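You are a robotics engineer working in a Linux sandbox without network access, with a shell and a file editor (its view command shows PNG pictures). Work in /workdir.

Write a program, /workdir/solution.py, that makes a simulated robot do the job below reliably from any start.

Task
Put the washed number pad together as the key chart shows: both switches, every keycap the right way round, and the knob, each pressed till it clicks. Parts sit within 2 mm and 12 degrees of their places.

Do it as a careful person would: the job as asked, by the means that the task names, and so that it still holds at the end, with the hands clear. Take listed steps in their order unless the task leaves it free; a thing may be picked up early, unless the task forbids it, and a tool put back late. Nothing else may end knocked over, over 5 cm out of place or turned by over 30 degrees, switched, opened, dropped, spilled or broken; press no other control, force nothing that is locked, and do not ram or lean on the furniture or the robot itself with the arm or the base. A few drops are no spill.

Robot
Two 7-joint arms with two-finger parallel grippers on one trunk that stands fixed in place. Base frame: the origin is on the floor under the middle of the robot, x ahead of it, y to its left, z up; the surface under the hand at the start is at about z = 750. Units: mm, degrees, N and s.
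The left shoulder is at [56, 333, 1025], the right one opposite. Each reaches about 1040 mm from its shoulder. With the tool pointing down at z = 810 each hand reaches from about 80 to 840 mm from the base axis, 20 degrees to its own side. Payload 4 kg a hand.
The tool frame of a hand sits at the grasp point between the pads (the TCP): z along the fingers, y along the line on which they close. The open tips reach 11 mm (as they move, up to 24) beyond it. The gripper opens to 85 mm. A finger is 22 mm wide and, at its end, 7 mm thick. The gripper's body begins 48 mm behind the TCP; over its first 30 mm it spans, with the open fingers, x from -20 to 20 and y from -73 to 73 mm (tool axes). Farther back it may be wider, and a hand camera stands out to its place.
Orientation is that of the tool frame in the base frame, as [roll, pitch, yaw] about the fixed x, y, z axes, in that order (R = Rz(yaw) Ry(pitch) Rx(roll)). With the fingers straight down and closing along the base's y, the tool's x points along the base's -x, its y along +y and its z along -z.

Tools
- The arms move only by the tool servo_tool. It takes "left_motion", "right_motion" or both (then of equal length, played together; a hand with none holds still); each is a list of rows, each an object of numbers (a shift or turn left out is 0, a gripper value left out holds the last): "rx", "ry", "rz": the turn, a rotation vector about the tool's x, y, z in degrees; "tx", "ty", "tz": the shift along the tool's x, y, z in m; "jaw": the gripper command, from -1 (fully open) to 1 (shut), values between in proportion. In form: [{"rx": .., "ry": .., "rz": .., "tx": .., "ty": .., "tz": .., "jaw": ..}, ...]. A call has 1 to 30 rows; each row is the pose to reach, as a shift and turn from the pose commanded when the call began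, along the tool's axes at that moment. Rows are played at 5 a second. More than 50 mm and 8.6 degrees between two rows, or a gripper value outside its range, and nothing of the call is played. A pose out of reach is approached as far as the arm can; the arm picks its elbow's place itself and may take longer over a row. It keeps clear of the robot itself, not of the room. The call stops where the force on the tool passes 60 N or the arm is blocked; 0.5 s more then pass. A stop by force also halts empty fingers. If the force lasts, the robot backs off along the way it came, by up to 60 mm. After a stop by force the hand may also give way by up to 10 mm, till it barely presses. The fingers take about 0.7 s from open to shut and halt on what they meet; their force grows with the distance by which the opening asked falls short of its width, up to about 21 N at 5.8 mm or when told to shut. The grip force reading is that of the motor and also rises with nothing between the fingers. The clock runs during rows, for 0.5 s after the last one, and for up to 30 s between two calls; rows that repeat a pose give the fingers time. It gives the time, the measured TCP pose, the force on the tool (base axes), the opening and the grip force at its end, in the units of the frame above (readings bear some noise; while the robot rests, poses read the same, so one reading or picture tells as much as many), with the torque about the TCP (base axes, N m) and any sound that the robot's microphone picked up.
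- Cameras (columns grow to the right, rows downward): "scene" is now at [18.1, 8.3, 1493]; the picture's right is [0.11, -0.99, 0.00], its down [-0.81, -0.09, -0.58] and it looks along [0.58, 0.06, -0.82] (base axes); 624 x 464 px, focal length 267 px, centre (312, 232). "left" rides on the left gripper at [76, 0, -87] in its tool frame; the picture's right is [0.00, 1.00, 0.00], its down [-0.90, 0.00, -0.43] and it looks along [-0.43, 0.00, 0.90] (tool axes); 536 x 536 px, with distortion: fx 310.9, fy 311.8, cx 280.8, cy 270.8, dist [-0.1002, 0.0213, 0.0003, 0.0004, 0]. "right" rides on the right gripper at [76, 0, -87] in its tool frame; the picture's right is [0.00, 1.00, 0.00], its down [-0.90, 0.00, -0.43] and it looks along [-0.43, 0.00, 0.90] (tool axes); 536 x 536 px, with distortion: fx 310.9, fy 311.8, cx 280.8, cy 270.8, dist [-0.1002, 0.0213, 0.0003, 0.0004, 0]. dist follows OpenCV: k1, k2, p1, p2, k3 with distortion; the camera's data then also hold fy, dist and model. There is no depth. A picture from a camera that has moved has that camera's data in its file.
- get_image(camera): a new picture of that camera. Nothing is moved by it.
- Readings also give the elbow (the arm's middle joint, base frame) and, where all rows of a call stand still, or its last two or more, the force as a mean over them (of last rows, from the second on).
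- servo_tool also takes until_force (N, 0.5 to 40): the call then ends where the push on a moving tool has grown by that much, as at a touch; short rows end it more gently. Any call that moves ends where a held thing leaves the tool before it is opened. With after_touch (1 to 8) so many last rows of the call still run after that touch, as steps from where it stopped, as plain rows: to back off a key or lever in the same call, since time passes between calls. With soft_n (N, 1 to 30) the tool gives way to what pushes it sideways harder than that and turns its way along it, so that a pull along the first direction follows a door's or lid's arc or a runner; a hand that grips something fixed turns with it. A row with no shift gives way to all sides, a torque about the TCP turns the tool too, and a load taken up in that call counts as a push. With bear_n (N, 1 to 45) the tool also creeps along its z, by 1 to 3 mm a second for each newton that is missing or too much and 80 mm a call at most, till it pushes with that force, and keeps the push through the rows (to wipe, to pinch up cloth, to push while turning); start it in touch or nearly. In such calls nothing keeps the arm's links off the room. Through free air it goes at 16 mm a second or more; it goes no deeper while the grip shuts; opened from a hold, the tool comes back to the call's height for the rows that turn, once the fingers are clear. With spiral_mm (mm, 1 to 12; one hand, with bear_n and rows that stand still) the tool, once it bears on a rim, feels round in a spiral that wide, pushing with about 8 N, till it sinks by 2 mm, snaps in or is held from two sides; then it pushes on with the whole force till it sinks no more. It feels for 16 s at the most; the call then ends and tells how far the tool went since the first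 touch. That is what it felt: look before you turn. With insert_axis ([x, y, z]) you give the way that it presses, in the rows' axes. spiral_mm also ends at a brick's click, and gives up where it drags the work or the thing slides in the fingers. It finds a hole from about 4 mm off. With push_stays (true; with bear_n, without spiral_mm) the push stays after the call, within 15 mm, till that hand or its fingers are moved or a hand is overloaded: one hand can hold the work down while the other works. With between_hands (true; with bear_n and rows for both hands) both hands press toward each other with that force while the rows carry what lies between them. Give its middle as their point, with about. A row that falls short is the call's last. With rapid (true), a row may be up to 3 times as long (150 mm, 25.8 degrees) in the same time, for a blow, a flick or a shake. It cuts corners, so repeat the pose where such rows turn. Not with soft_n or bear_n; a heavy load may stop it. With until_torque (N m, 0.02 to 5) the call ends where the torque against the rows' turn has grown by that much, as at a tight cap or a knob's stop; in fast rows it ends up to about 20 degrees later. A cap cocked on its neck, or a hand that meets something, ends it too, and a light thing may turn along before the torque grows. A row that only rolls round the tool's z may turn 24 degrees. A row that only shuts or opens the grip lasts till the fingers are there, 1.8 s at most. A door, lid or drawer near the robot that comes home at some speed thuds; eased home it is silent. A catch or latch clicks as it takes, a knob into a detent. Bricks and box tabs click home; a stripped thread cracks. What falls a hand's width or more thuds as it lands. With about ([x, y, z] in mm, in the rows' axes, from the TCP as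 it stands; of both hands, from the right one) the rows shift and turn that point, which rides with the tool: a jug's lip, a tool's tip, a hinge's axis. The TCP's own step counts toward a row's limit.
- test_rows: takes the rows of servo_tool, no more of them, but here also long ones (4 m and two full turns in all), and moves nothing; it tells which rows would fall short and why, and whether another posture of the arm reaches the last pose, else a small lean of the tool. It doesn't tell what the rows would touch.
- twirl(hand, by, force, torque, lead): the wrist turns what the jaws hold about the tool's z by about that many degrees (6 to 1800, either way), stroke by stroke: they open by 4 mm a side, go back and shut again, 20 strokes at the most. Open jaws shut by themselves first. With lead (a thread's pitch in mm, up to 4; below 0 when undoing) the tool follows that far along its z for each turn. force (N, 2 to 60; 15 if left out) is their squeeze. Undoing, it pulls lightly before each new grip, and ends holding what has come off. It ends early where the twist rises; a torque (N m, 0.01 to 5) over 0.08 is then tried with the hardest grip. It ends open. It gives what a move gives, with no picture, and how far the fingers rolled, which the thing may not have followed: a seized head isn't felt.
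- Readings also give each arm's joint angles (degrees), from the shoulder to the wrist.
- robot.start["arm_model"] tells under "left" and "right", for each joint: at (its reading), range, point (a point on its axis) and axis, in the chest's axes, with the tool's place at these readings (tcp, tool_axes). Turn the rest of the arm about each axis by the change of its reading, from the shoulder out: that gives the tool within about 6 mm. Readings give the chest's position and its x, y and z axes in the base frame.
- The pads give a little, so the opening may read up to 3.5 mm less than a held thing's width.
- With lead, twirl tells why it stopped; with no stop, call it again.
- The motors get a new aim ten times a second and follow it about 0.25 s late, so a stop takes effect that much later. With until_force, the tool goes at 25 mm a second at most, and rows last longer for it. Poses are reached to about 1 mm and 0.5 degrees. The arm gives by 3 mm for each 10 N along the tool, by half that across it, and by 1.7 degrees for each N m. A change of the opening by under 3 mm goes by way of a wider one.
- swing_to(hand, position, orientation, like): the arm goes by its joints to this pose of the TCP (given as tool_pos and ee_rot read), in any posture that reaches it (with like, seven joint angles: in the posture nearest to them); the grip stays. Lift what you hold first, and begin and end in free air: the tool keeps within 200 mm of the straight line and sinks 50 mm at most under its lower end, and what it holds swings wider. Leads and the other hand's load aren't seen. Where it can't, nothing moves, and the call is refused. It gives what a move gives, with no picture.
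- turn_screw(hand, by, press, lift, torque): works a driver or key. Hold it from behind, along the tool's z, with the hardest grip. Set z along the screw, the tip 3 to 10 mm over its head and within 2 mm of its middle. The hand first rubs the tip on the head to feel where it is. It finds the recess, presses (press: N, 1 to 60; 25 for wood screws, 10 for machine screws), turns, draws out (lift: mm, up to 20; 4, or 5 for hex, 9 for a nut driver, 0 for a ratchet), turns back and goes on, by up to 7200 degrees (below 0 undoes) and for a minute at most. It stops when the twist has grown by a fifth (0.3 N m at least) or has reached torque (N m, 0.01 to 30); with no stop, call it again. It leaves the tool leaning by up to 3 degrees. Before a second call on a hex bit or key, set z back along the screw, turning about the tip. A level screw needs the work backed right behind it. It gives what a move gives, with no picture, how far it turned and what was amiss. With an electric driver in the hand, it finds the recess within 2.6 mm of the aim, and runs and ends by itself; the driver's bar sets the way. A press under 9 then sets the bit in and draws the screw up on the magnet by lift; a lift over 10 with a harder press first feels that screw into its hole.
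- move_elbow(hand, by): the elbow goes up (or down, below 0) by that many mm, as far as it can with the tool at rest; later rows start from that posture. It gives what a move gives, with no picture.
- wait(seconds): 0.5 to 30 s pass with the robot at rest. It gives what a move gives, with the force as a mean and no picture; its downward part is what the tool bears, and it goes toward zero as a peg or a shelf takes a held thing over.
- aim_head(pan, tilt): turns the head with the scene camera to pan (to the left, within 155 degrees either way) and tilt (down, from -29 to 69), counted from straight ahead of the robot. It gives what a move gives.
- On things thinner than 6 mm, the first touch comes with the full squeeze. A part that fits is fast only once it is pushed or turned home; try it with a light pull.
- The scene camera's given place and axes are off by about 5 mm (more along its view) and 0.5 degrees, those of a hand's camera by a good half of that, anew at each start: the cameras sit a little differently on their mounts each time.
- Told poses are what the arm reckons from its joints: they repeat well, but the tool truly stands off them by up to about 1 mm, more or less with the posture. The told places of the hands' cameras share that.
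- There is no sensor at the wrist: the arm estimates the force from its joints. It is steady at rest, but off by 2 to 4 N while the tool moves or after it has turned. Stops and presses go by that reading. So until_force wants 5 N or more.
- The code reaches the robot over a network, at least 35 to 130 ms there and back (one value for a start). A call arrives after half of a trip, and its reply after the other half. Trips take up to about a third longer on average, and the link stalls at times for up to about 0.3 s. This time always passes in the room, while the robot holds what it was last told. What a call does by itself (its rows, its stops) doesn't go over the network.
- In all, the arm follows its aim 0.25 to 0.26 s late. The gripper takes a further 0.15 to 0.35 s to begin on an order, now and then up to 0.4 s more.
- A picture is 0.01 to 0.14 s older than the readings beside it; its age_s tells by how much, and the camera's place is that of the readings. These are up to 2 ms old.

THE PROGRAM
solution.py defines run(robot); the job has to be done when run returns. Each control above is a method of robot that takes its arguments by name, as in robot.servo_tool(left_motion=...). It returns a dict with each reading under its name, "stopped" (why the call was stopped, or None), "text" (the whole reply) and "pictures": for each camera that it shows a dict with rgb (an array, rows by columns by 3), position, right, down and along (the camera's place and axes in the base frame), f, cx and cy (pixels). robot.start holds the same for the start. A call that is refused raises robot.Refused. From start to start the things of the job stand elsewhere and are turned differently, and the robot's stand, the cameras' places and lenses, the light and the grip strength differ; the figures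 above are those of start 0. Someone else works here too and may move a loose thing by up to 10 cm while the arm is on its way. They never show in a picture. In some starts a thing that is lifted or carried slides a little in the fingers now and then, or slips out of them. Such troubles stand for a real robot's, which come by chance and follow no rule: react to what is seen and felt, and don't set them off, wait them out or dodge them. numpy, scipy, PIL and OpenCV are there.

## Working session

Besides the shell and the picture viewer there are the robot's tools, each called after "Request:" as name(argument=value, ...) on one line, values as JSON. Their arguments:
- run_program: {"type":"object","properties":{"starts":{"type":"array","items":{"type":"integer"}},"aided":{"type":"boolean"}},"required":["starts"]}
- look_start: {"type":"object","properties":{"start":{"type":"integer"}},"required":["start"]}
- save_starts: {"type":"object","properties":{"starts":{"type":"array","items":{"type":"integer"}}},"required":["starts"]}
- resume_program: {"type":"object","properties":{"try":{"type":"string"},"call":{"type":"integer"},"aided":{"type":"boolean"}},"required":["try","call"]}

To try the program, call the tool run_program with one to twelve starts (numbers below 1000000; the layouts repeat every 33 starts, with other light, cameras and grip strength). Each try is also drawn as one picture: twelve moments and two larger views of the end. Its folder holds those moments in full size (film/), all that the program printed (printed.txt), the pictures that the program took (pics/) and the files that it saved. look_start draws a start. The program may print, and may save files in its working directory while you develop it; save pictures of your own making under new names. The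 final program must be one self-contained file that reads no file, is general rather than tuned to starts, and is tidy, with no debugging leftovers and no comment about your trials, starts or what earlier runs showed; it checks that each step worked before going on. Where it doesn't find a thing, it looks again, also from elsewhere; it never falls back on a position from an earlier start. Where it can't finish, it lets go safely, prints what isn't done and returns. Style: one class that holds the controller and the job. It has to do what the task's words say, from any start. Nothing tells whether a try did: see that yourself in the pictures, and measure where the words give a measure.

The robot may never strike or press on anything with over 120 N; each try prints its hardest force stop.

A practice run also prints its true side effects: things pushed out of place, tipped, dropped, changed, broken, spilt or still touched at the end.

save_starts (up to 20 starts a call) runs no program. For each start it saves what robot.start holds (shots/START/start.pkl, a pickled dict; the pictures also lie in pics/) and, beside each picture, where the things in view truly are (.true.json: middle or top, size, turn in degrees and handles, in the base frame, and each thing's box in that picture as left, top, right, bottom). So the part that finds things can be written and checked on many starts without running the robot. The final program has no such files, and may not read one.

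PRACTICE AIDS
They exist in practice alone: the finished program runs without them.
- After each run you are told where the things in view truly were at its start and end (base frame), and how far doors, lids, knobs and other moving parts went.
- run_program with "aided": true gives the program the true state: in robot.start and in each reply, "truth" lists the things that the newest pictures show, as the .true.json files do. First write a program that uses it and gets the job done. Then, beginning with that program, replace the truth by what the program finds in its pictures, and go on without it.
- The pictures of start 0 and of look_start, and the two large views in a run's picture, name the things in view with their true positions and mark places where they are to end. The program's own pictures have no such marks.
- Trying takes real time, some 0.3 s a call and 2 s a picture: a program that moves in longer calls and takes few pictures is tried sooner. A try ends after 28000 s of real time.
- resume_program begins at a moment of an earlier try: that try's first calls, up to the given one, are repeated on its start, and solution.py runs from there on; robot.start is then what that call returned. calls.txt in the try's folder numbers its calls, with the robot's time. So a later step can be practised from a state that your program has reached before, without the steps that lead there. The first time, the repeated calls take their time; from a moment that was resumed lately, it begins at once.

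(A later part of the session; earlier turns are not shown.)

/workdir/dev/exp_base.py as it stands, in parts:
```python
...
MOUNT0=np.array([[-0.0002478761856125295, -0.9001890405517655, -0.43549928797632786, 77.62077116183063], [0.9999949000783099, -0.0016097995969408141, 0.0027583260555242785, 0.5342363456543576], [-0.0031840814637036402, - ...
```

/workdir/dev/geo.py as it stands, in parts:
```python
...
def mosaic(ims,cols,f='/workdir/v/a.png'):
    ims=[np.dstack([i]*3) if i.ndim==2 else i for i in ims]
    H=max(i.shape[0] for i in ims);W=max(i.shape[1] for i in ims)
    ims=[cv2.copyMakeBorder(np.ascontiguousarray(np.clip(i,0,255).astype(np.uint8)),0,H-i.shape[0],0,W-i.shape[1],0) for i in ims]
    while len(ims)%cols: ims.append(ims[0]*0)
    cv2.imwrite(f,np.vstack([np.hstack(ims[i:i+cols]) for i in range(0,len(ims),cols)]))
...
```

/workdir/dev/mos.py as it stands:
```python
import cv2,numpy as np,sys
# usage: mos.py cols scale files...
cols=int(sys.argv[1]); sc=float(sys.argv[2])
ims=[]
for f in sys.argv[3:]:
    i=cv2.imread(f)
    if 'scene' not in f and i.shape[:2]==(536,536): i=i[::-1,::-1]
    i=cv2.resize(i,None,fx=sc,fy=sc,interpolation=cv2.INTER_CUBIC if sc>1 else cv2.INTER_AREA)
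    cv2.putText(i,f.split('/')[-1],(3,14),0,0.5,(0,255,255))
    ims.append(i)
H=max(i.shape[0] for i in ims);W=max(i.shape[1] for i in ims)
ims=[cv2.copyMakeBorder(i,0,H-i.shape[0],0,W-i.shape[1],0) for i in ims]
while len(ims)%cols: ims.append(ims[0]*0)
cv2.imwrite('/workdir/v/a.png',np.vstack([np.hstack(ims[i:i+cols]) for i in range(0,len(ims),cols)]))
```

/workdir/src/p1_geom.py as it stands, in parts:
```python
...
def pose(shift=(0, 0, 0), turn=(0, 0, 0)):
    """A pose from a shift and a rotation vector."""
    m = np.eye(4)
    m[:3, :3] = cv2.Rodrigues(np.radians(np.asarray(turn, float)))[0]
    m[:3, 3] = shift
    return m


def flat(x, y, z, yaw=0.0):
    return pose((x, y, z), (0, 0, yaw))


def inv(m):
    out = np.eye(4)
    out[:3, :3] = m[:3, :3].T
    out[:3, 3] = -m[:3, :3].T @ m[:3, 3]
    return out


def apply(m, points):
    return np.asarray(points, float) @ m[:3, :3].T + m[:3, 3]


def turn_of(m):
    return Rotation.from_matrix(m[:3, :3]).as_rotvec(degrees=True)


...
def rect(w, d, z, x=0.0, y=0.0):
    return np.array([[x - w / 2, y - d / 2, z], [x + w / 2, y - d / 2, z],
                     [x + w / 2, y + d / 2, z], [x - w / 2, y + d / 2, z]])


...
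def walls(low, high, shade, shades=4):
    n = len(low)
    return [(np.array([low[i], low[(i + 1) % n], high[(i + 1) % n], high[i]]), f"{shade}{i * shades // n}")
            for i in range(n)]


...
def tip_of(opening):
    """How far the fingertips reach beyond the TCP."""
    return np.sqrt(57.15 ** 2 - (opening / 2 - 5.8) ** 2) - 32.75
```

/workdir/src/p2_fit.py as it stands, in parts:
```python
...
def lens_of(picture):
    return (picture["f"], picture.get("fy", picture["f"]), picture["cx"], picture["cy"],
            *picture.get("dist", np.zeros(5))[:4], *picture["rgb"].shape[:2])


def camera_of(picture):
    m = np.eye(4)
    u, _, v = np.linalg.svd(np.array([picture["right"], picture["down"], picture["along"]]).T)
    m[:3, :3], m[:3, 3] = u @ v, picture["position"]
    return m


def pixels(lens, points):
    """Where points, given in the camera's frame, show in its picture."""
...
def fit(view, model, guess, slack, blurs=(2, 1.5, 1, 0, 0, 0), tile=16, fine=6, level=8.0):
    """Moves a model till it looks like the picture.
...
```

View /workdir/v/a.png

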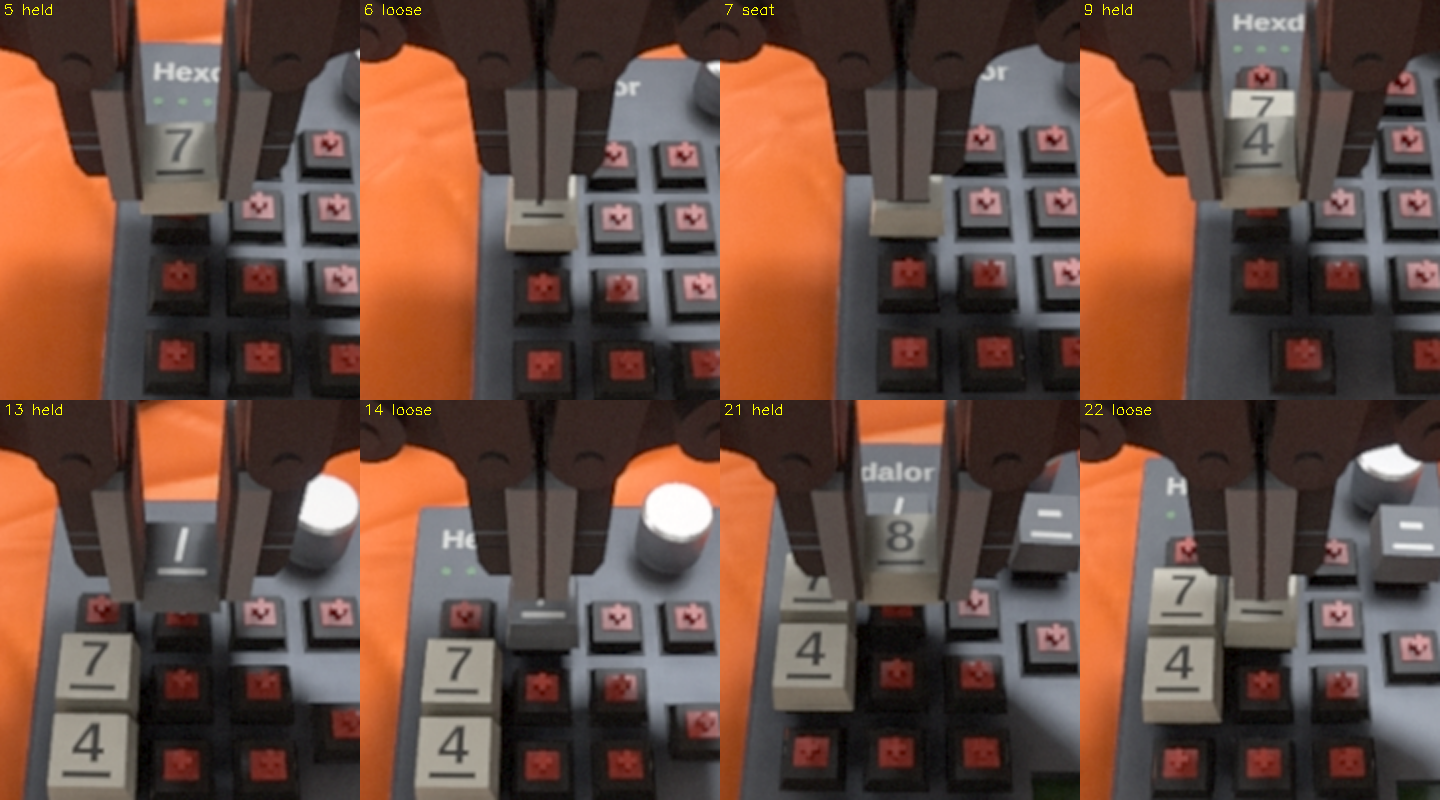

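```bash
cd /workdir/dev && python3 -c "
import pickle,numpy as np
for r in ['010_start0','008_start15','008_start2']:
  try: L=pickle.load(open(f'../runs/{r}/log.pkl','rb'))
  except Exception as e: print(e); continue
  print(r); last=None
  for l in L:
    h=l['cam']; s=l['st']
    if h=='scene': continue
    p=np.array(s[h+'_tool_pos'])
    if last is not None and np.linalg.norm(p-last)<60: continue
    last=p
    print(h,p.round(),np.round(s[h+'_ee_rot']),np.round(s[h+'_joint angles']),np.round(s[h+'_elbow']))
" | head -50; python3 mos.py 2 1.3 ../shots/1/pics/000_left.png ../shots/5/pics/000_right.png; ls ../shots/1 ../shots/1/pics
```

```text
010_start0
left [537. -87. 825.] [ 180.   -0. -178.] [ 21.  68. -59.  57.  54.  79. 110.] [ 425.  201. 1189.]
left [610.  75. 817.] [-180.    0. -178.] [  1.  67. -62.  66.  56.  76. 121.] [ 444.  334. 1197.]
left [518. 342. 824.] [-180.   -0. -177.] [-38.  56. -66. 100.  57.  64. 131.] [ 325.  552. 1265.]
left [640.  22. 813.] [-180.    0. -177.] [ 10.  70. -58.  51.  55.  80. 125.] [ 450.  270. 1170.]
left [420. 135. 824.] [-180.    0. -166.] [-10.  48. -61. 110.  53.  55.  89.] [ 365.  392. 1308.]
left [591.  73. 815.] [-180.   -0. -176.] [  1.  64. -58.  70.  53.  73. 118.] [ 436.  331. 1213.]
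left [420. 195. 826.] [ 180.   -0. -172.] [-20.  47. -63. 114.  54.  55. 100.] [ 345.  442. 1314.]
left [572.  72. 815.] [ 180.   -0. -177.] [  0.  63. -59.  74.  54.  72. 116.] [ 433.  336. 1220.]
left [647. 170. 824.] [-180.    0. -147.] [ -6.  63. -53.  65.  48.  72. 104.] [ 428.  379. 1223.]
left [613.  55. 815.] [ 180.    1. -178.] [  4.  66. -57.  64.  53.  75. 122.] [ 441.  308. 1202.]
left [597. 180. 824.] [-180.   -0. -170.] [-12.  60. -58.  78.  51.  69. 120.] [ 412.  413. 1239.]
left [614.  17. 815.] [ 180.    1. -177.] [ 10.  67. -55.  58.  52.  76. 121.] [ 441.  272. 1195.]
left [497. 291. 824.] [180.   0.  -6.] [ -9.  36. -21. 105.  18.  42. -15.] [ 303.  375. 1366.]
left [591.  52. 816.] [ 180.    0. -178.] [  4.  64. -57.  68.  52.  73. 119.] [ 436.  312. 1212.]
left [498. 167. 825.] [180.  -0. -37.] [  2.  40. -29.  99.  25.  47.  -5.] [ 331.  328. 1347.]
left [554.  52. 815.] [ 180.   -0. -177.] [  3.  63. -59.  76.  54.  71. 113.] [ 431.  321. 1223.]
[Errno 2] No such file or directory: '../runs/008_start15/log.pkl'
[Errno 2] No such file or directory: '../runs/008_start2/log.pkl'
../shots/1:
pics
start.pkl

../shots/1/pics:
000_left.json
000_left.png
000_left.true.json
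000_right.json
000_right.png
000_right.true.json
000_scene.json
000_scene.png
000_scene.true.json
```

View /workdir/v/a.png

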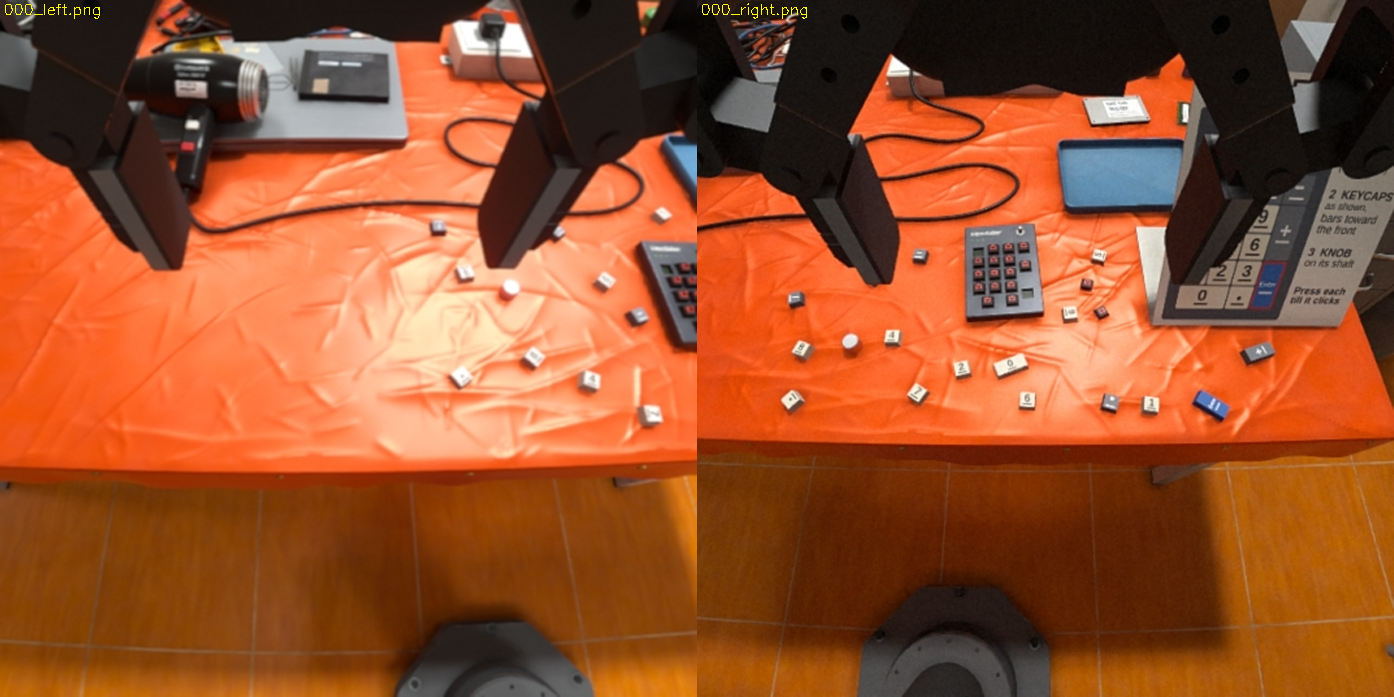

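```bash
cd /workdir/dev && cat > cur.py <<'EOF'
import glob,pickle,json,sys,time
for _f in sorted(glob.glob('/workdir/src/p[0-9]*.py')): exec(compile(open(_f).read(),_f,'exec'))
np.set_printoptions(precision=2,suppress=True,linewidth=170)
from geo import mosaic,gam
def six(m): return np.r_[m[:3,3],turn_of(m)]
def start(i): return pickle.load(open(f'/workdir/shots/{i}/start.pkl','rb'))
def truth(i):
    d={}
    for f in glob.glob(f'/workdir/shots/{i}/pics/*.true.json'):
        j=json.load(open(f))
        for t in (j if isinstance(j,list) else j.get('things',j)): d[t['name']+str(t['centre'])]=t
    return list(d.values())
def tool_from(st,h):
    m=np.eye(4); m[:3,:3]=Rotation.from_euler('xyz', st[h+'_ee_rot'], degrees=True).as_matrix(); m[:3,3]=st[h+'_tool_pos']; return m
def log(r): return pickle.load(open(glob.glob(f'/workdir/runs/{r}*/log.pkl')[0],'rb'))
EOF
python3 -c "
from cur import *
for i in range(0,12):
    s=start(i); o=[i]
    for h in ('left','right'):
        p=s['pictures'][h]; m=inv(tool_from(s,h))@camera_of(p)
        o+=[m[:3,3],m[:3,2],p['f'],p['cx'],s[h+'_width']]
    print(*o)
"
```

```text
0 [ 77.     0.19 -87.17] [-0.43  0.    0.9 ] 310.9 280.8 85.1 [ 75.8   -0.87 -86.6 ] [-0.43 -0.    0.9 ] 310.9 280.8 85.1
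1 [ 76.25  -0.75 -87.63] [-0.43  0.    0.9 ] 310.9 280.8 85.3 [ 76.1    0.69 -86.8 ] [-0.43  0.    0.9 ] 310.9 280.8 85.3
2 [ 76.4    0.37 -87.1 ] [-0.43 -0.    0.9 ] 310.9 280.8 85.1 [ 76.7  -0.1 -86.6] [-0.43 -0.    0.9 ] 310.9 280.8 85.1
3 [ 76.9   0.4 -87.2] [-0.43  0.    0.9 ] 310.9 280.8 85.0 [ 76.3  -1.1 -86.8] [-0.43  0.    0.9 ] 310.9 280.8 85.0
4 [ 76.8   0.2 -87.6] [-0.43  0.    0.9 ] 310.9 280.8 85.0 [ 75.9  -1.1 -86.9] [-0.43  0.    0.9 ] 310.9 280.8 85.0
5 [ 76.     0.69 -87.16] [-0.43  0.    0.9 ] 310.9 280.8 85.2 [ 77.5   -0.25 -86.9 ] [-0.43  0.    0.9 ] 310.9 280.8 85.2
6 [ 76.45  -0.5  -87.43] [-0.43 -0.    0.9 ] 310.9 280.8 85.3 [ 75.7   0.7 -86.8] [-0.43 -0.    0.9 ] 310.9 280.8 85.3
7 [ 75.8   0.1 -87.5] [-0.43  0.    0.9 ] 310.9 280.8 85.2 [ 76.91   0.45 -86.83] [-0.43  0.    0.9 ] 310.9 280.8 85.2
8 [ 76.7  -0.4 -86.9] [-0.43 -0.    0.9 ] 310.9 280.8 85.2 [ 75.7   -0.03 -86.9 ] [-0.43  0.    0.9 ] 310.9 280.8 85.2
9 [ 77.05   0.1  -87.23] [-0.43  0.    0.9 ] 310.9 280.8 85.3 [ 76.   -0.9 -86.7] [-0.43  0.    0.9 ] 310.9 280.8 85.3
10 [ 76.2   0.7 -87.7] [-0.43  0.    0.9 ] 310.9 280.8 85.1 [ 77.45  -0.1  -86.56] [-0.43 -0.    0.9 ] 310.9 280.8 85.1
11 [ 76.1   0.5 -87.1] [-0.43  0.    0.9 ] 310.9 280.8 85.1 [ 76.55  -0.37 -86.53] [-0.43  0.    0.9 ] 310.9 280.8 85.1
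```

```bash
cd /workdir/dev && cat > t11.py <<'EOF'
from cur import *
exec(open('exp_base.py').read().split('\n')[-2] if 'MOUNT0' in open('exp_base.py').read().split('\n')[-2] else open('exp_base.py').read().split('\n')[-1])
MOUNT=pose((76.5,0,-87),(0,-25.5,0))@flat(0,0,0,90)
print(six(inv(MOUNT)@MOUNT0))
def fingers(w,x=11,t=6.9,L=37.5):
    tip=tip_of(w); m=[]
    for g in (1,-1):
        box=lambda a,b,z0,z1,s,X=x: walls(rect(2*X,b-a,z0,0,g*(a+b)/2),rect(2*X,b-a,z1,0,g*(a+b)/2),s)
        m.append(box(w/2,w/2+t,tip-L,tip,f'f{g}')+[(c,'skip') for c,_ in box(w/2+t-1,w/2+30,tip-L-10,tip-14,'',x+3)[0::2]*0])
        m[-1]+=[(np.array([[x,g*(w/2+t-2),tip-8],[x,g*(w/2+30),tip-8],[x,g*(w/2+30),tip-L-10],[x,g*(w/2+t-2),tip-L-10]])[::-g],'skip'),(rect(40,40,tip-L+2,0,g*(w/2+10))[::-1],'skip')]
    return m
def cal(p,w,dbg=None):
    v=SimpleNamespace(rgb=p['rgb'].astype(np.float32),lens=lens_of(p),camera=MOUNT,free=np.ones((536,536),np.float32))
    f=fit(v,fingers(w),np.eye(4),(8,8,8,.3,.3,.3),blurs=(8,8,8,6,6,4,4,2,2,1,0,0,0),tile=48,fine=3,level=0)
    if dbg is not None: dbg+=[gam(np.clip(x,0,255))[::-1,::-1,::-1]*(0.5+0.5*f.dbg[2][::-1,::-1,None]) for x in f.dbg[:2]]
    return inv(f.pose)@MOUNT,f.misfit
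if __name__=='__main__':
    ims=[]
    for r in ('004','005','006'):
        for l in log(r):
            if l['cam']=='left' and l['st']['left_width']>80:
                m,e=cal(l['pic'],l['st']['left_width'],ims); print(r,l['st']['left_width'],apply(m@inv(MOUNT0),(0,0,28))-(0,0,28),turn_of(m@inv(MOUNT0)),round(e,2))
    mosaic([cv2.resize(i,None,fx=2,fy=2) for i in ims[:4]],2)
EOF
python3 t11.py
```

```text
[ 0.53  0.17 -2.96 -0.32  0.16  0.09]
004 85.1 [-3.1  -1.01  2.26] [-0.58 -7.7  -1.77] 1.0
004 85.1 [-4.37 -0.81  3.46] [ -0.21 -11.31  -0.71] 1.06
004 85.1 [-0.1  -0.52  1.28] [-0.46 -4.64 -0.45] 0.64
004 85.1 [ 1.04 -0.15  0.92] [-0.07 -4.29 -0.79] 1.04
004 85.1 [ 0.29 -0.48  1.92] [ 1.14 -2.64  0.55] 0.7
004 85.1 [0.12 0.1  1.45] [0.6  0.16 1.73] 0.67
004 85.1 [ 0.21 -0.18  1.27] [-0.01  1.68  0.27] 0.47
004 85.1 [-5.09 -1.3   3.37] [  0.1  -13.29  -0.99] 1.22
004 85.1 [-1.99 -0.94  2.55] [ 0.14 -9.1  -0.27] 1.03
004 85.1 [ 0.12 -0.53  1.39] [-0.36 -5.35 -0.08] 1.05
005 85.1 [-3.9  -1.18  3.  ] [ -0.01 -10.77  -0.09] 1.02
005 85.1 [-1.56  0.19  1.16] [-0.55 -2.91  0.16] 0.79
005 85.1 [-5.53 -1.05  4.12] [  0.31 -12.81  -0.34] 1.08
005 85.1 [ 0.58 -0.55  1.52] [ 0.21 -2.94  0.13] 0.74
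005 85.1 [-0.88 -0.36  1.06] [-0.02  0.29 -0.42] 0.51
005 85.1 [-2.86 -0.85  2.73] [-0.31 -3.61  0.73] 0.73
005 85.1 [-2.05 -0.55  1.1 ] [ 1.15 -0.33  0.72] 0.4
005 85.1 [-0.81 -0.3   0.9 ] [ 0.57 -0.13  0.11] 0.65
005 85.1 [-2.09 -0.52  1.48] [ 0.95 -0.78  0.19] 0.68
005 85.5 [-0.89  0.15 -0.33] [-1.08  1.16  0.68] 0.66
005 83.6 [-2.51 -2.88 -0.54] [1.03 1.53 0.71] 0.87
005 85.1 [-0.42 -0.64  1.62] [-0.45 -3.57 -0.62] 0.63
005 85.1 [ 0.38 -0.5   1.68] [-0.14 -1.76 -0.16] 0.55
005 85.1 [ 3.11 -1.69 -3.33] [-0.85  0.25 -0.66] 0.54
005 85.1 [-1.46 -0.39  0.77] [ 0.18 -5.19  0.65] 0.91
005 85.1 [-0.67 -0.11 -0.86] [0.14 1.16 0.02] 0.85
005 85.1 [-5.84 -0.73  4.16] [  0.47 -13.32   0.01] 1.09
005 85.1 [-5.06 -1.04  3.84] [  0.8  -11.45   0.18] 0.98
005 85.8 [ 4.2  -1.05  0.82] [-1.29 -0.21  0.03] 1.03
006 85.1 [-2.81 -0.82  2.8 ] [ 0.13 -9.21 -0.5 ] 0.97
006 85.1 [-4.16 -0.69  3.  ] [ -0.37 -11.23  -1.14] 0.9
006 85.1 [ 0.01 -0.97  1.89] [ 0.3  -4.53 -0.06] 0.85
006 85.1 [-3.21 -0.92  2.71] [ 0.09 -9.56 -0.99] 0.87
006 85.1 [-2.04 -0.98  2.71] [ 0.14 -8.72 -0.16] 0.92
006 85.1 [-4.09 -1.24  3.71] [ -0.17 -11.54  -0.85] 1.13
006 85.1 [-2.91 -0.89  2.74] [-0.17 -9.58 -0.66] 0.96
006 85.1 [-2.6  -0.52  2.06] [-0.11 -8.98 -0.63] 1.08
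006 85.1 [ 1.12 -0.31  0.91] [-0.76 -3.14 -0.08] 0.87
006 85.1 [-2.45 -1.05  3.05] [  0.   -11.43  -0.55] 1.06
006 85.1 [-0.35 -0.64  2.11] [-0.34 -5.51  0.08] 1.06
006 85.1 [-0.79 -0.68  1.9 ] [-0.17 -6.32 -1.19] 0.91
006 85.1 [-0.99 -0.59  1.56] [-0.   -6.43 -0.97] 0.8
006 85.1 [-1.32 -0.52  2.24] [ 0.   -4.58  1.12] 0.95
006 85.1 [-5.07 -1.17  3.64] [  0.36 -11.6   -0.99] 0.89
006 85.1 [-2.42 -0.22  3.09] [  0.41 -10.46  -0.02] 1.33
006 85.1 [-6.77 -1.08  4.06] [  1.   -12.69   0.73] 1.01
006 85.1 [-4.33 -0.13  3.39] [  0.41 -12.7    0.15] 1.19
006 85.1 [-5.57 -0.71  3.8 ] [  1.23 -10.99   0.85] 0.85
006 85.1 [-5.08 -0.17  3.54] [  0.72 -12.81  -0.05] 1.06
006 85.1 [-2.98 -1.41  2.92] [ -0.18 -10.61  -0.26] 0.97
006 85.1 [-4.62 -1.5   3.43] [ -0.22 -11.86  -1.63] 1.15
006 85.1 [-0.8  -0.85  1.62] [ 0.4  -5.72  0.89] 0.81
006 85.1 [-0.21 -0.11  2.17] [ 1.32 -0.52  0.23] 0.69
006 85.1 [ 0.03 -0.69  1.45] [-0.81 -3.66 -0.59] 0.82
006 85.1 [-1.43 -0.09  2.25] [ 0.13 -5.51  0.4 ] 0.7
006 85.1 [-1.8  -0.29  2.18] [ 0.14 -6.18  0.14] 0.72
006 85.1 [ 0.54 -0.12  1.95] [-0.26 -0.35  0.62] 0.55
006 85.1 [ 0.86 -0.23  1.06] [-0.72 -0.91  0.27] 0.64
006 85.1 [-2.42 -0.07  3.  ] [ 1.07 -5.15  1.79] 0.7
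006 85.1 [-0.08 -0.22  2.41] [ 0.91 -0.58  1.22] 0.57
006 85.1 [0.04 0.07 1.55] [-0.72 -1.07 -0.55] 0.51
006 85.1 [0.68 0.21 0.86] [-0.1  -0.41  0.3 ] 0.55
006 85.1 [0.34 0.13 1.45] [-0.26  0.57  0.54] 0.5
006 85.1 [ 0.74 -0.06  1.79] [-0.79  0.34  0.43] 0.49
006 85.1 [ 0.92 -0.09  1.49] [-0.26  0.4   0.26] 0.51
006 85.1 [-3.48 -1.32  2.81] [-0.66 -9.47 -1.15] 0.9
006 85.1 [-1.81 -0.38  1.9 ] [ 0.19 -8.92 -0.58] 1.2
006 85.1 [-0.9   0.26  1.01] [ 1.12 -5.3   0.8 ] 0.81
006 85.1 [-1.75 -1.15 -1.29] [-0.52  2.05 -4.22] 1.21
006 85.1 [-8.37 -2.07  4.39] [  1.03 -13.99   0.91] 0.91
006 85.1 [-3.8  -2.22  2.82] [  0.91 -10.48  -0.74] 0.95
```

View /workdir/v/a.png

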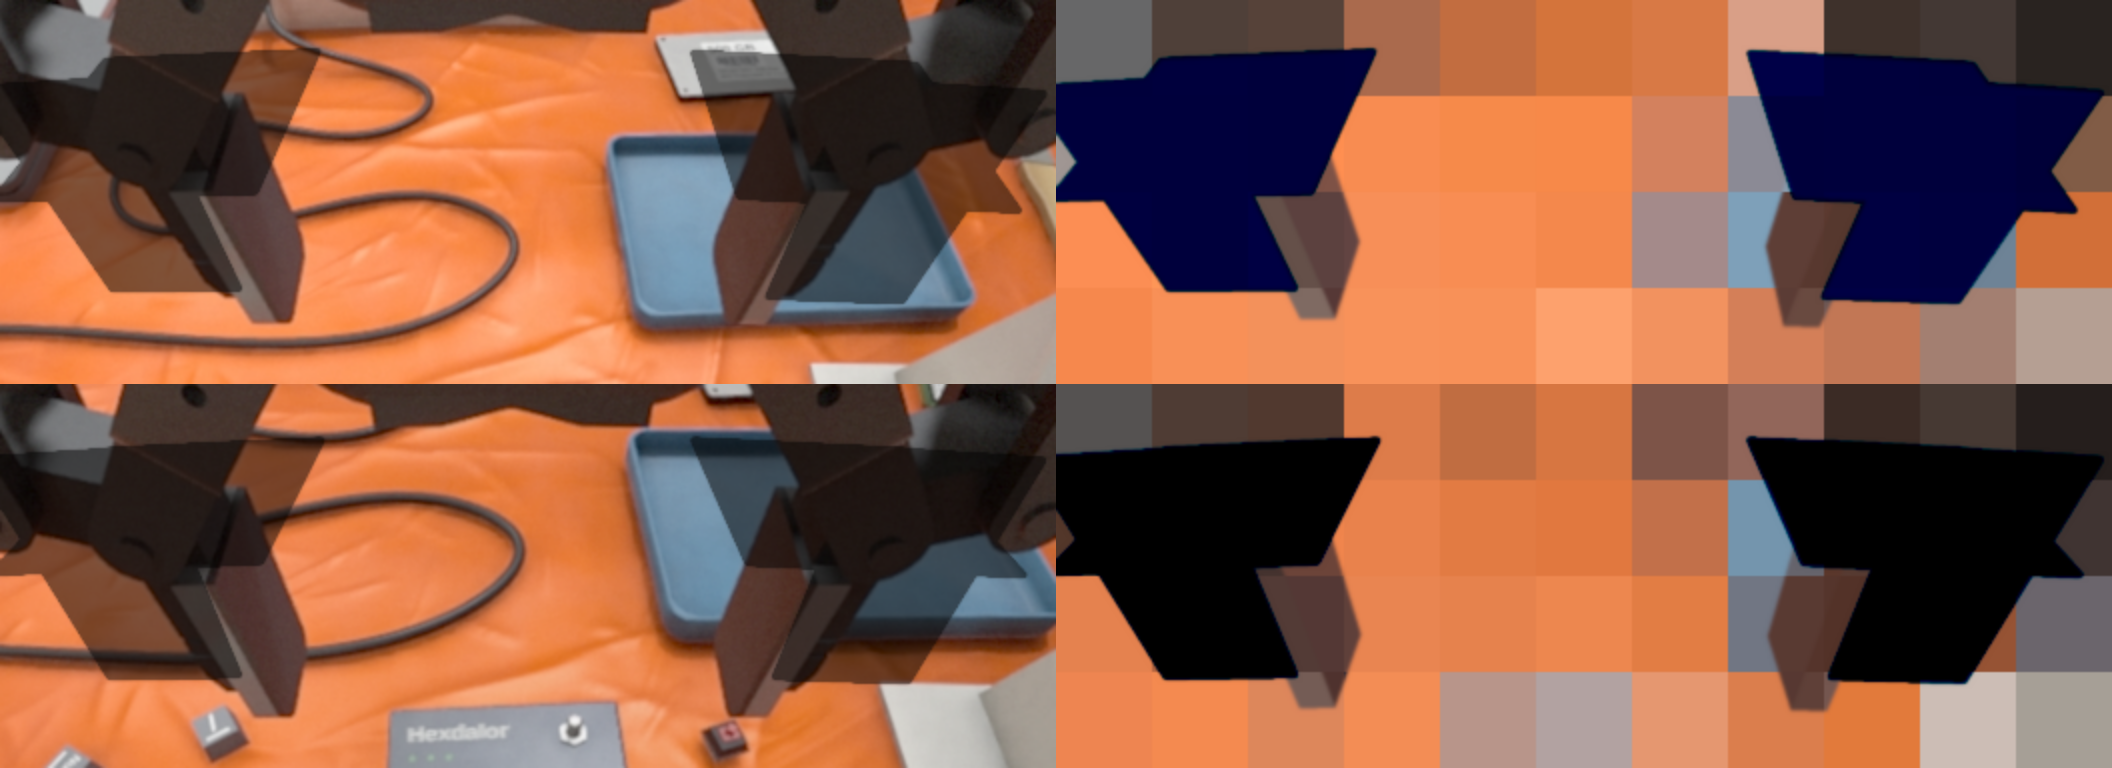

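```bash
cd /workdir/dev && cat >> cur.py <<'EOF'
MOUNT0=np.array([[-0.0002478761856125295, -0.9001890405517655, -0.43549928797632786, 77.62077116183063], [0.9999949000783099, -0.0016097995969408141, 0.0027583260555242785, 0.5342363456543576], [-0.0031840814637036402, -0.4354963832407218, 0.9001848486891361, -89.7501353979754], [0.0, 0.0, 0.0, 1.0]])
EOF
cat > t11.py <<'EOF'
from cur import *
from scipy.optimize import minimize
from scipy.ndimage import map_coordinates
MOUNT=pose((76.5,0,-87),(0,-25.5,0))@flat(0,0,0,90)
def mount_of(pictures,half=42.5,tip=11.05,X=11):
    red=np.max([p['rgb'][...,0] for p in pictures],0).astype(np.float32); lens=lens_of(pictures[0])
    corners=np.array([(-X,half,tip-30),(-X,half,tip),(X,half,tip),(X,half+7,tip)])
    line=np.vstack([np.linspace(a,b,14)[2:-2] for a,b in zip(corners,corners[1:])]).reshape(3,10,3)
    line=np.vstack([line,(line*(1,-1,1))[:,::-1]])
    shift=np.zeros(3)
    for blur in (9,4,2,.8):
        im=cv2.GaussianBlur(red,(0,0),blur)
        def cost(s):
            at=pixels(lens,apply(inv(MOUNT),line-s)); d=np.gradient(at,axis=1); n=d[...,::-1]*(1,-1)/np.linalg.norm(d,axis=2,keepdims=True)*blur
            a,b=(map_coordinates(im,(at+g*n).reshape(-1,2).T[::-1],order=1) for g in (1,-1))
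            return (b-a).mean()*SG
        r=minimize(cost,shift,method='Nelder-Mead',options=dict(initial_simplex=shift+np.vstack([np.zeros(3),np.eye(3)*blur/3]),xatol=.01,fatol=.01)); shift=r.x
    return pose(shift)@MOUNT,r.fun,pixels(lens,apply(inv(MOUNT),line-shift)),red
SG=-1
if __name__=='__main__':
    P=[l['pic'] for r in('004','006') for l in log(r) if l['cam']=='left' and abs(l['st']['left_width']-85.1)<.1]
    o=[]
    for i in range(0,len(P)-2,3):
        m,e,at,red=mount_of(P[i:i+3]); o.append(np.r_[apply(m@inv(MOUNT0),(0,0,28))-(0,0,28),e])
    print(np.mean(o,0),np.std(o,0))
    im=cv2.resize(gam(np.dstack([red]*3)),None,fx=5,fy=5,interpolation=cv2.INTER_CUBIC)
    for u in at.reshape(-1,2): cv2.circle(im,tuple(int(x) for x in (u+.5)*5),1,(0,0,255),-1)
    mosaic([im[1500:2300,650:2200]],1)
    o=[]
    for i in range(33):
        s=start(i)
        for h in('left','right'):
            m,e,_,_=mount_of([s['pictures'][h]]); o.append(np.r_[(inv(MOUNT)@m)[:3,3],e])
    o=np.array(o); print(o.mean(0),o.std(0),o.min(0),o.max(0))
EOF
python3 t11.py
```

```text
[ -3.85  26.29 -11.58 -15.24] [16.03  9.05 19.89  2.29]
[ 18.17  -2.35 -21.11 -17.35] [38.79 20.2  54.65  6.2 ] [-166.6   -80.37 -244.77  -30.59] [155.51  31.96  33.24  -7.53]
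```

View /workdir/v/a.png

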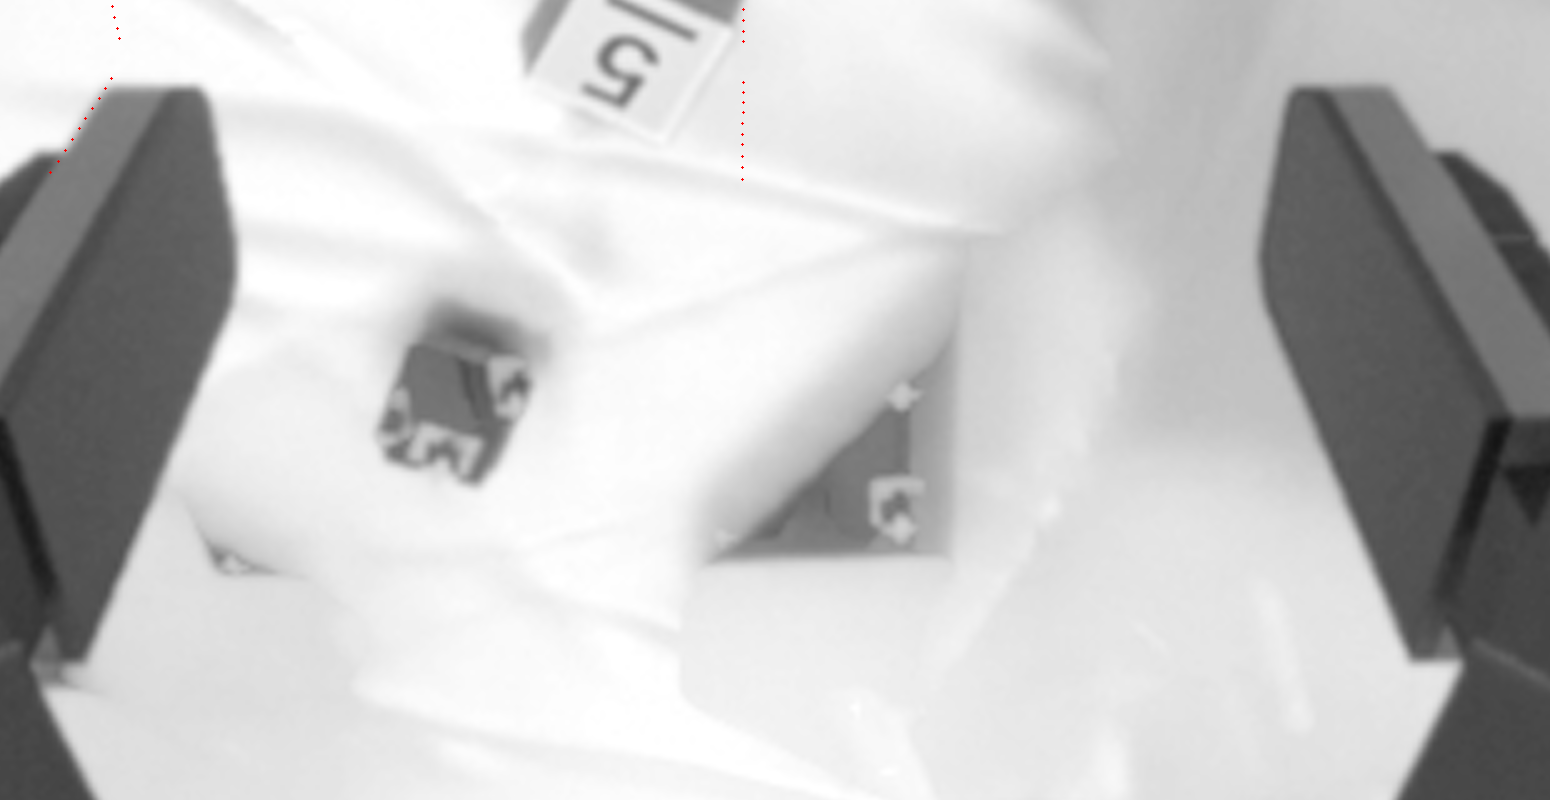

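```bash
cd /workdir/dev && sed -i 's/^SG=-1/SG=1/' t11.py && python3 t11.py
```

```text
[  1.61  -0.05   0.93 -56.26] [0.19 0.15 0.19 6.14]
[  0.07  -1.36  -0.16 -46.32] [1.95 2.21 5.56 9.34] [ -6.65  -7.23 -22.47 -63.73] [  4.42   5.92  17.61 -19.05]
```

```bash
cd /workdir/dev && cat > t12.py <<'EOF'
from t11 import *
P=[l['pic'] for r in('004','006') for l in log(r) if l['cam']=='left' and abs(l['st']['left_width']-85.1)<.1]
m,e,at,red=mount_of(P[:3])
red=np.median([p['rgb'] for p in P],0)
im=cv2.resize(gam(red[...,::-1]),None,fx=8,fy=8,interpolation=cv2.INTER_CUBIC)
for u in at.reshape(-1,2): cv2.circle(im,tuple(int(x) for x in (u+.5)*8),2,(255,0,0),-1)
C=[(x,g*y,z) for x in(-11,11) for g in(1,-1) for y in(42.5,49.5) for z in (11,11-37.5)]
for u in pixels(lens_of(P[0]),apply(inv(MOUNT0),C)): cv2.circle(im,tuple(int(x) for x in (u+.5)*8),3,(0,255,0),-1)
mosaic([im[2450:3550,850:1550],im[2450:3550,2950:3650]],2)
EOF
python3 t12.py
```

```text
(no output)
```

View /workdir/v/a.png

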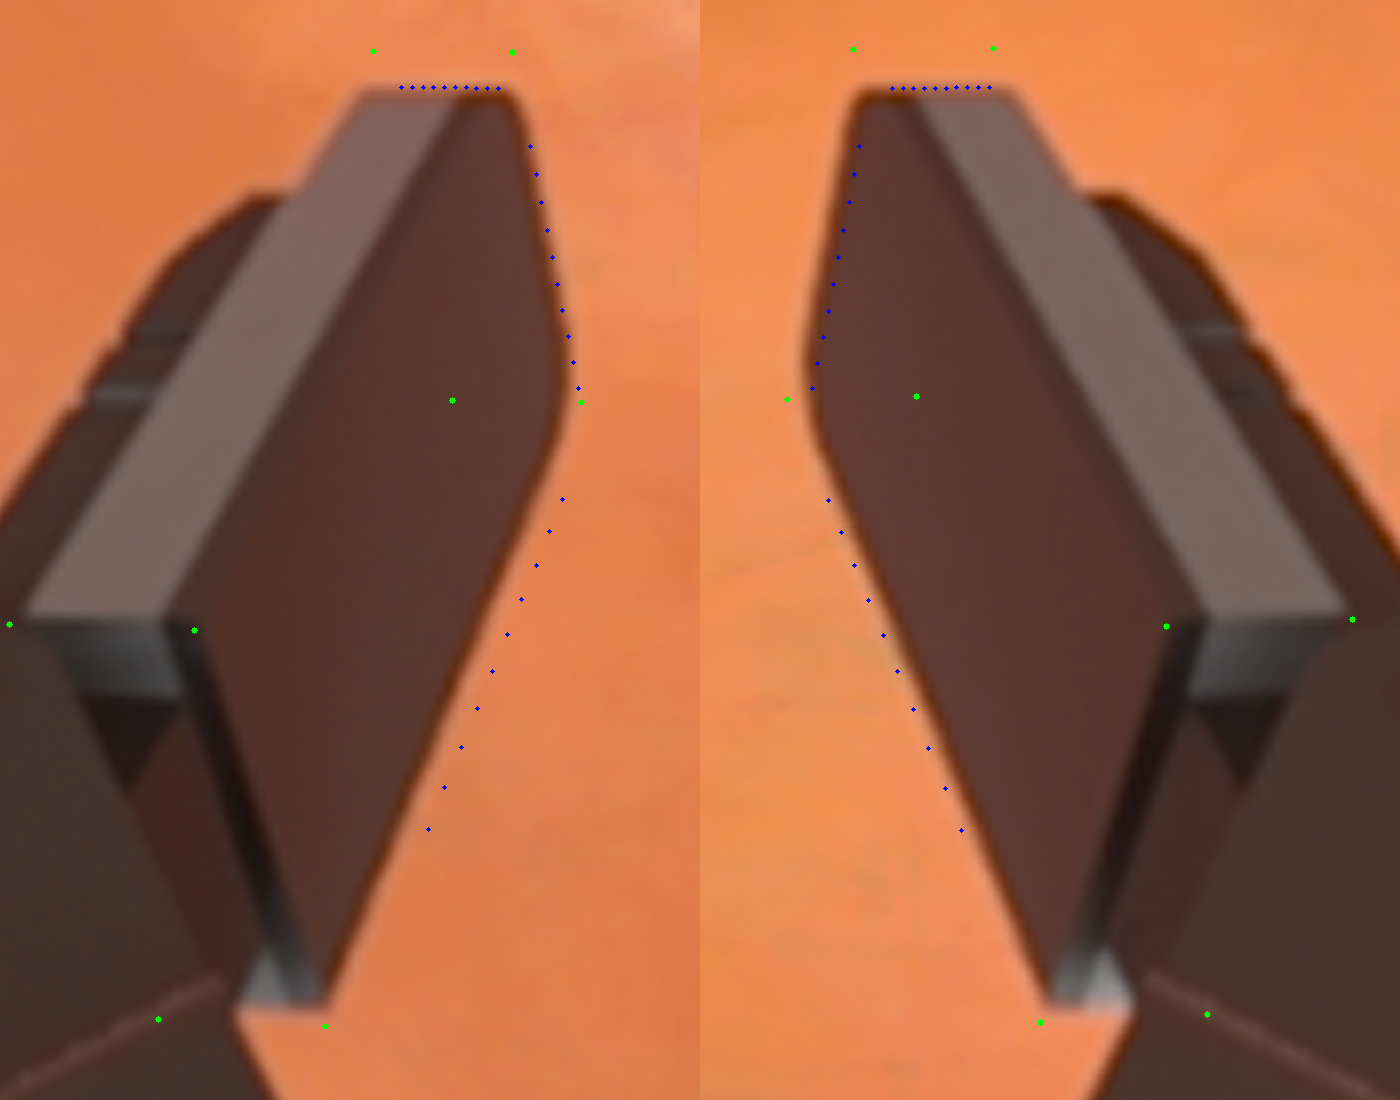

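```bash
cd /workdir/dev && cat > t11.py <<'EOF'
from cur import *
from scipy.optimize import minimize
from scipy.ndimage import map_coordinates
MOUNT=pose((76.5,0,-87),(0,-25.5,0))@flat(0,0,0,90)
E=np.array([[(-11,42.5,-24),(-11,42.5,5)],[(-6,42.5,11),(7,42.5,11)],[(10,43.5,9.3),(10,49,9.3)],[(11,49.5,7),(11,49.5,2)],[(-11,46,-26),(-11,43.5,-26)]])
def contrast(im,lens,m,edges,blur):
    line=np.linspace(edges[:,0],edges[:,1],10,axis=1); line=np.vstack([line,(line*(1,-1,1))[:,::-1]])
    at=pixels(lens,apply(inv(m),line)); d=np.gradient(at,axis=1); n=d[...,::-1]*(1,-1)/np.linalg.norm(d,axis=2,keepdims=True)*blur
    a,b=(map_coordinates(im,(at+g*n).reshape(-1,2).T[::-1],order=1) for g in (1,-1))
    return (b-a).mean()
def grey(pictures): return np.max([cv2.cvtColor(p['rgb'],cv2.COLOR_RGB2GRAY) for p in pictures],0).astype(np.float32)
def mount_of(pictures):
    red=grey(pictures); lens=lens_of(pictures[0]); shift=np.zeros(3)
    red=np.minimum(red,np.median(red[:300]))
    for blur in (9,4,2,.8):
        im=cv2.GaussianBlur(red,(0,0),blur)
        r=minimize(lambda s:contrast(im,lens,pose(s)@MOUNT,E if blur<3 else E[:3],blur),shift,method='Nelder-Mead',options=dict(initial_simplex=shift+np.vstack([np.zeros(3),np.eye(3)*blur/3]),xatol=.01,fatol=.01)); shift=r.x
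    return pose(shift)@MOUNT,r.fun/red.max()
if __name__=='__main__':
    P=[l['pic'] for r in('004','006') for l in log(r) if l['cam']=='left' and abs(l['st']['left_width']-85.1)<.1]
    red=grey(P[:3]); im=cv2.GaussianBlur(np.minimum(red,np.median(red[:300])),(0,0),.8)
    for k,d in enumerate([(0,1,0),(0,1,0),(.8,0,.6),(0,1,0),(0,0,1)]):
        ts=np.arange(-1.5,1.5,.02); t=ts[np.argmin([contrast(im,lens_of(P[0]),MOUNT0,E[k:k+1]+t*np.array(d),.8) for t in ts])]; E[k]+=t*np.array(d)
    print(E.reshape(5,6))
    o=[]
    for i in range(0,len(P)-2,3):
        m,e=mount_of(P[i:i+3]); o.append(np.r_[apply(m@inv(MOUNT0),(0,0,28))-(0,0,28),e])
    print(np.mean(o,0),np.std(o,0))
    o=[]
    for i in range(33):
        s=start(i)
        for h in('left','right'):
            m,e=mount_of([s['pictures'][h]]); o.append(np.r_[(inv(MOUNT)@m)[:3,3],e])
    o=np.array(o); print(o.mean(0),o.std(0),o.min(0),o.max(0)); print(np.sort(o[:,3])); print(np.sort(o[:,2]))
EOF
python3 t11.py
```

```text
[[-11.    42.86 -24.   -11.    42.86   5.  ]
 [ -6.    42.72  11.     7.    42.72  11.  ]
 [  9.9   43.5    9.23   9.9   49.     9.23]
 [ 11.    49.08   7.    11.    49.08   2.  ]
 [-11.    46.   -25.8  -11.    43.5  -25.8 ]]
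[ 0.19 -0.22 -0.04 -0.28] [0.04 0.01 0.08 0.02]
[ 0.23  0.37 -0.29 -0.22] [1.63 1.94 3.97 0.04] [ -3.34  -3.57 -10.82  -0.29] [ 3.96  4.18  7.99 -0.09]
[-0.29 -0.28 -0.28 -0.27 -0.27 -0.27 -0.27 -0.26 -0.26 -0.26 -0.26 -0.26 -0.25 -0.25 -0.24 -0.24 -0.24 -0.24 -0.24 -0.23 -0.23 -0.23 -0.23 -0.23 -0.22 -0.22 -0.22 -0.22
 -0.22 -0.22 -0.22 -0.22 -0.22 -0.21 -0.21 -0.21 -0.21 -0.21 -0.21 -0.21 -0.2  -0.2  -0.2  -0.2  -0.2  -0.2  -0.2  -0.2  -0.2  -0.2  -0.19 -0.19 -0.19 -0.19 -0.19 -0.19
 -0.18 -0.17 -0.17 -0.17 -0.16 -0.16 -0.15 -0.15 -0.14 -0.09]
[-10.82  -7.02  -6.38  -6.3   -6.12  -5.57  -5.52  -5.34  -5.31  -5.27  -4.37  -4.37  -4.2   -3.89  -3.42  -3.3   -3.25  -3.03  -2.75  -2.66  -2.42  -1.9   -1.82  -1.43
  -1.28  -1.26  -1.16  -1.16  -1.14  -0.8   -0.61  -0.45  -0.44  -0.39  -0.39  -0.19  -0.13   0.14   0.16   0.47   0.67   1.03   1.28   1.41   1.48   1.48   1.55   2.19
   2.3    2.45   2.64   2.74   3.05   3.55   3.81   4.77   5.22   5.25   5.31   5.42   5.47   5.9    6.1    6.29   6.81   7.99]
```

```bash
cd /workdir/dev && cat > t13.py <<'EOF'
from cur import *
ims=[]
for i,h in((0,'right'),(0,'left'),(32,'right')):
    s=start(i); p=s['pictures']['scene']; T=inv(camera_of(p))@tool_from(s,h); L=lens_of(p)
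    im=cv2.resize(gam(p['rgb'][...,::-1]),None,fx=4,fy=4,interpolation=cv2.INTER_CUBIC)
    def box(x0,x1,y0,y1,z0,z1):
        for c,_ in walls(rect(x1-x0,y1-y0,z0,(x0+x1)/2,(y0+y1)/2),rect(x1-x0,y1-y0,z1,(x0+x1)/2,(y0+y1)/2),''):
            cv2.polylines(im,[((pixels(L,apply(T,c))+.5)*4).astype(np.int32)],True,(0,255,0))
    box(66,96,-50,50,-115,-83); box(-11,11,-50,50,10,11); box(-45,45,-45,45,-201,-200)
    u,v=(pixels(L,apply(T,(0,0,-100)))*4).astype(int); ims.append(im[max(0,v-330):v+330,max(0,u-270):u+270])
mosaic(ims,3)
EOF
python3 t13.py
```

```text
(no output)
```

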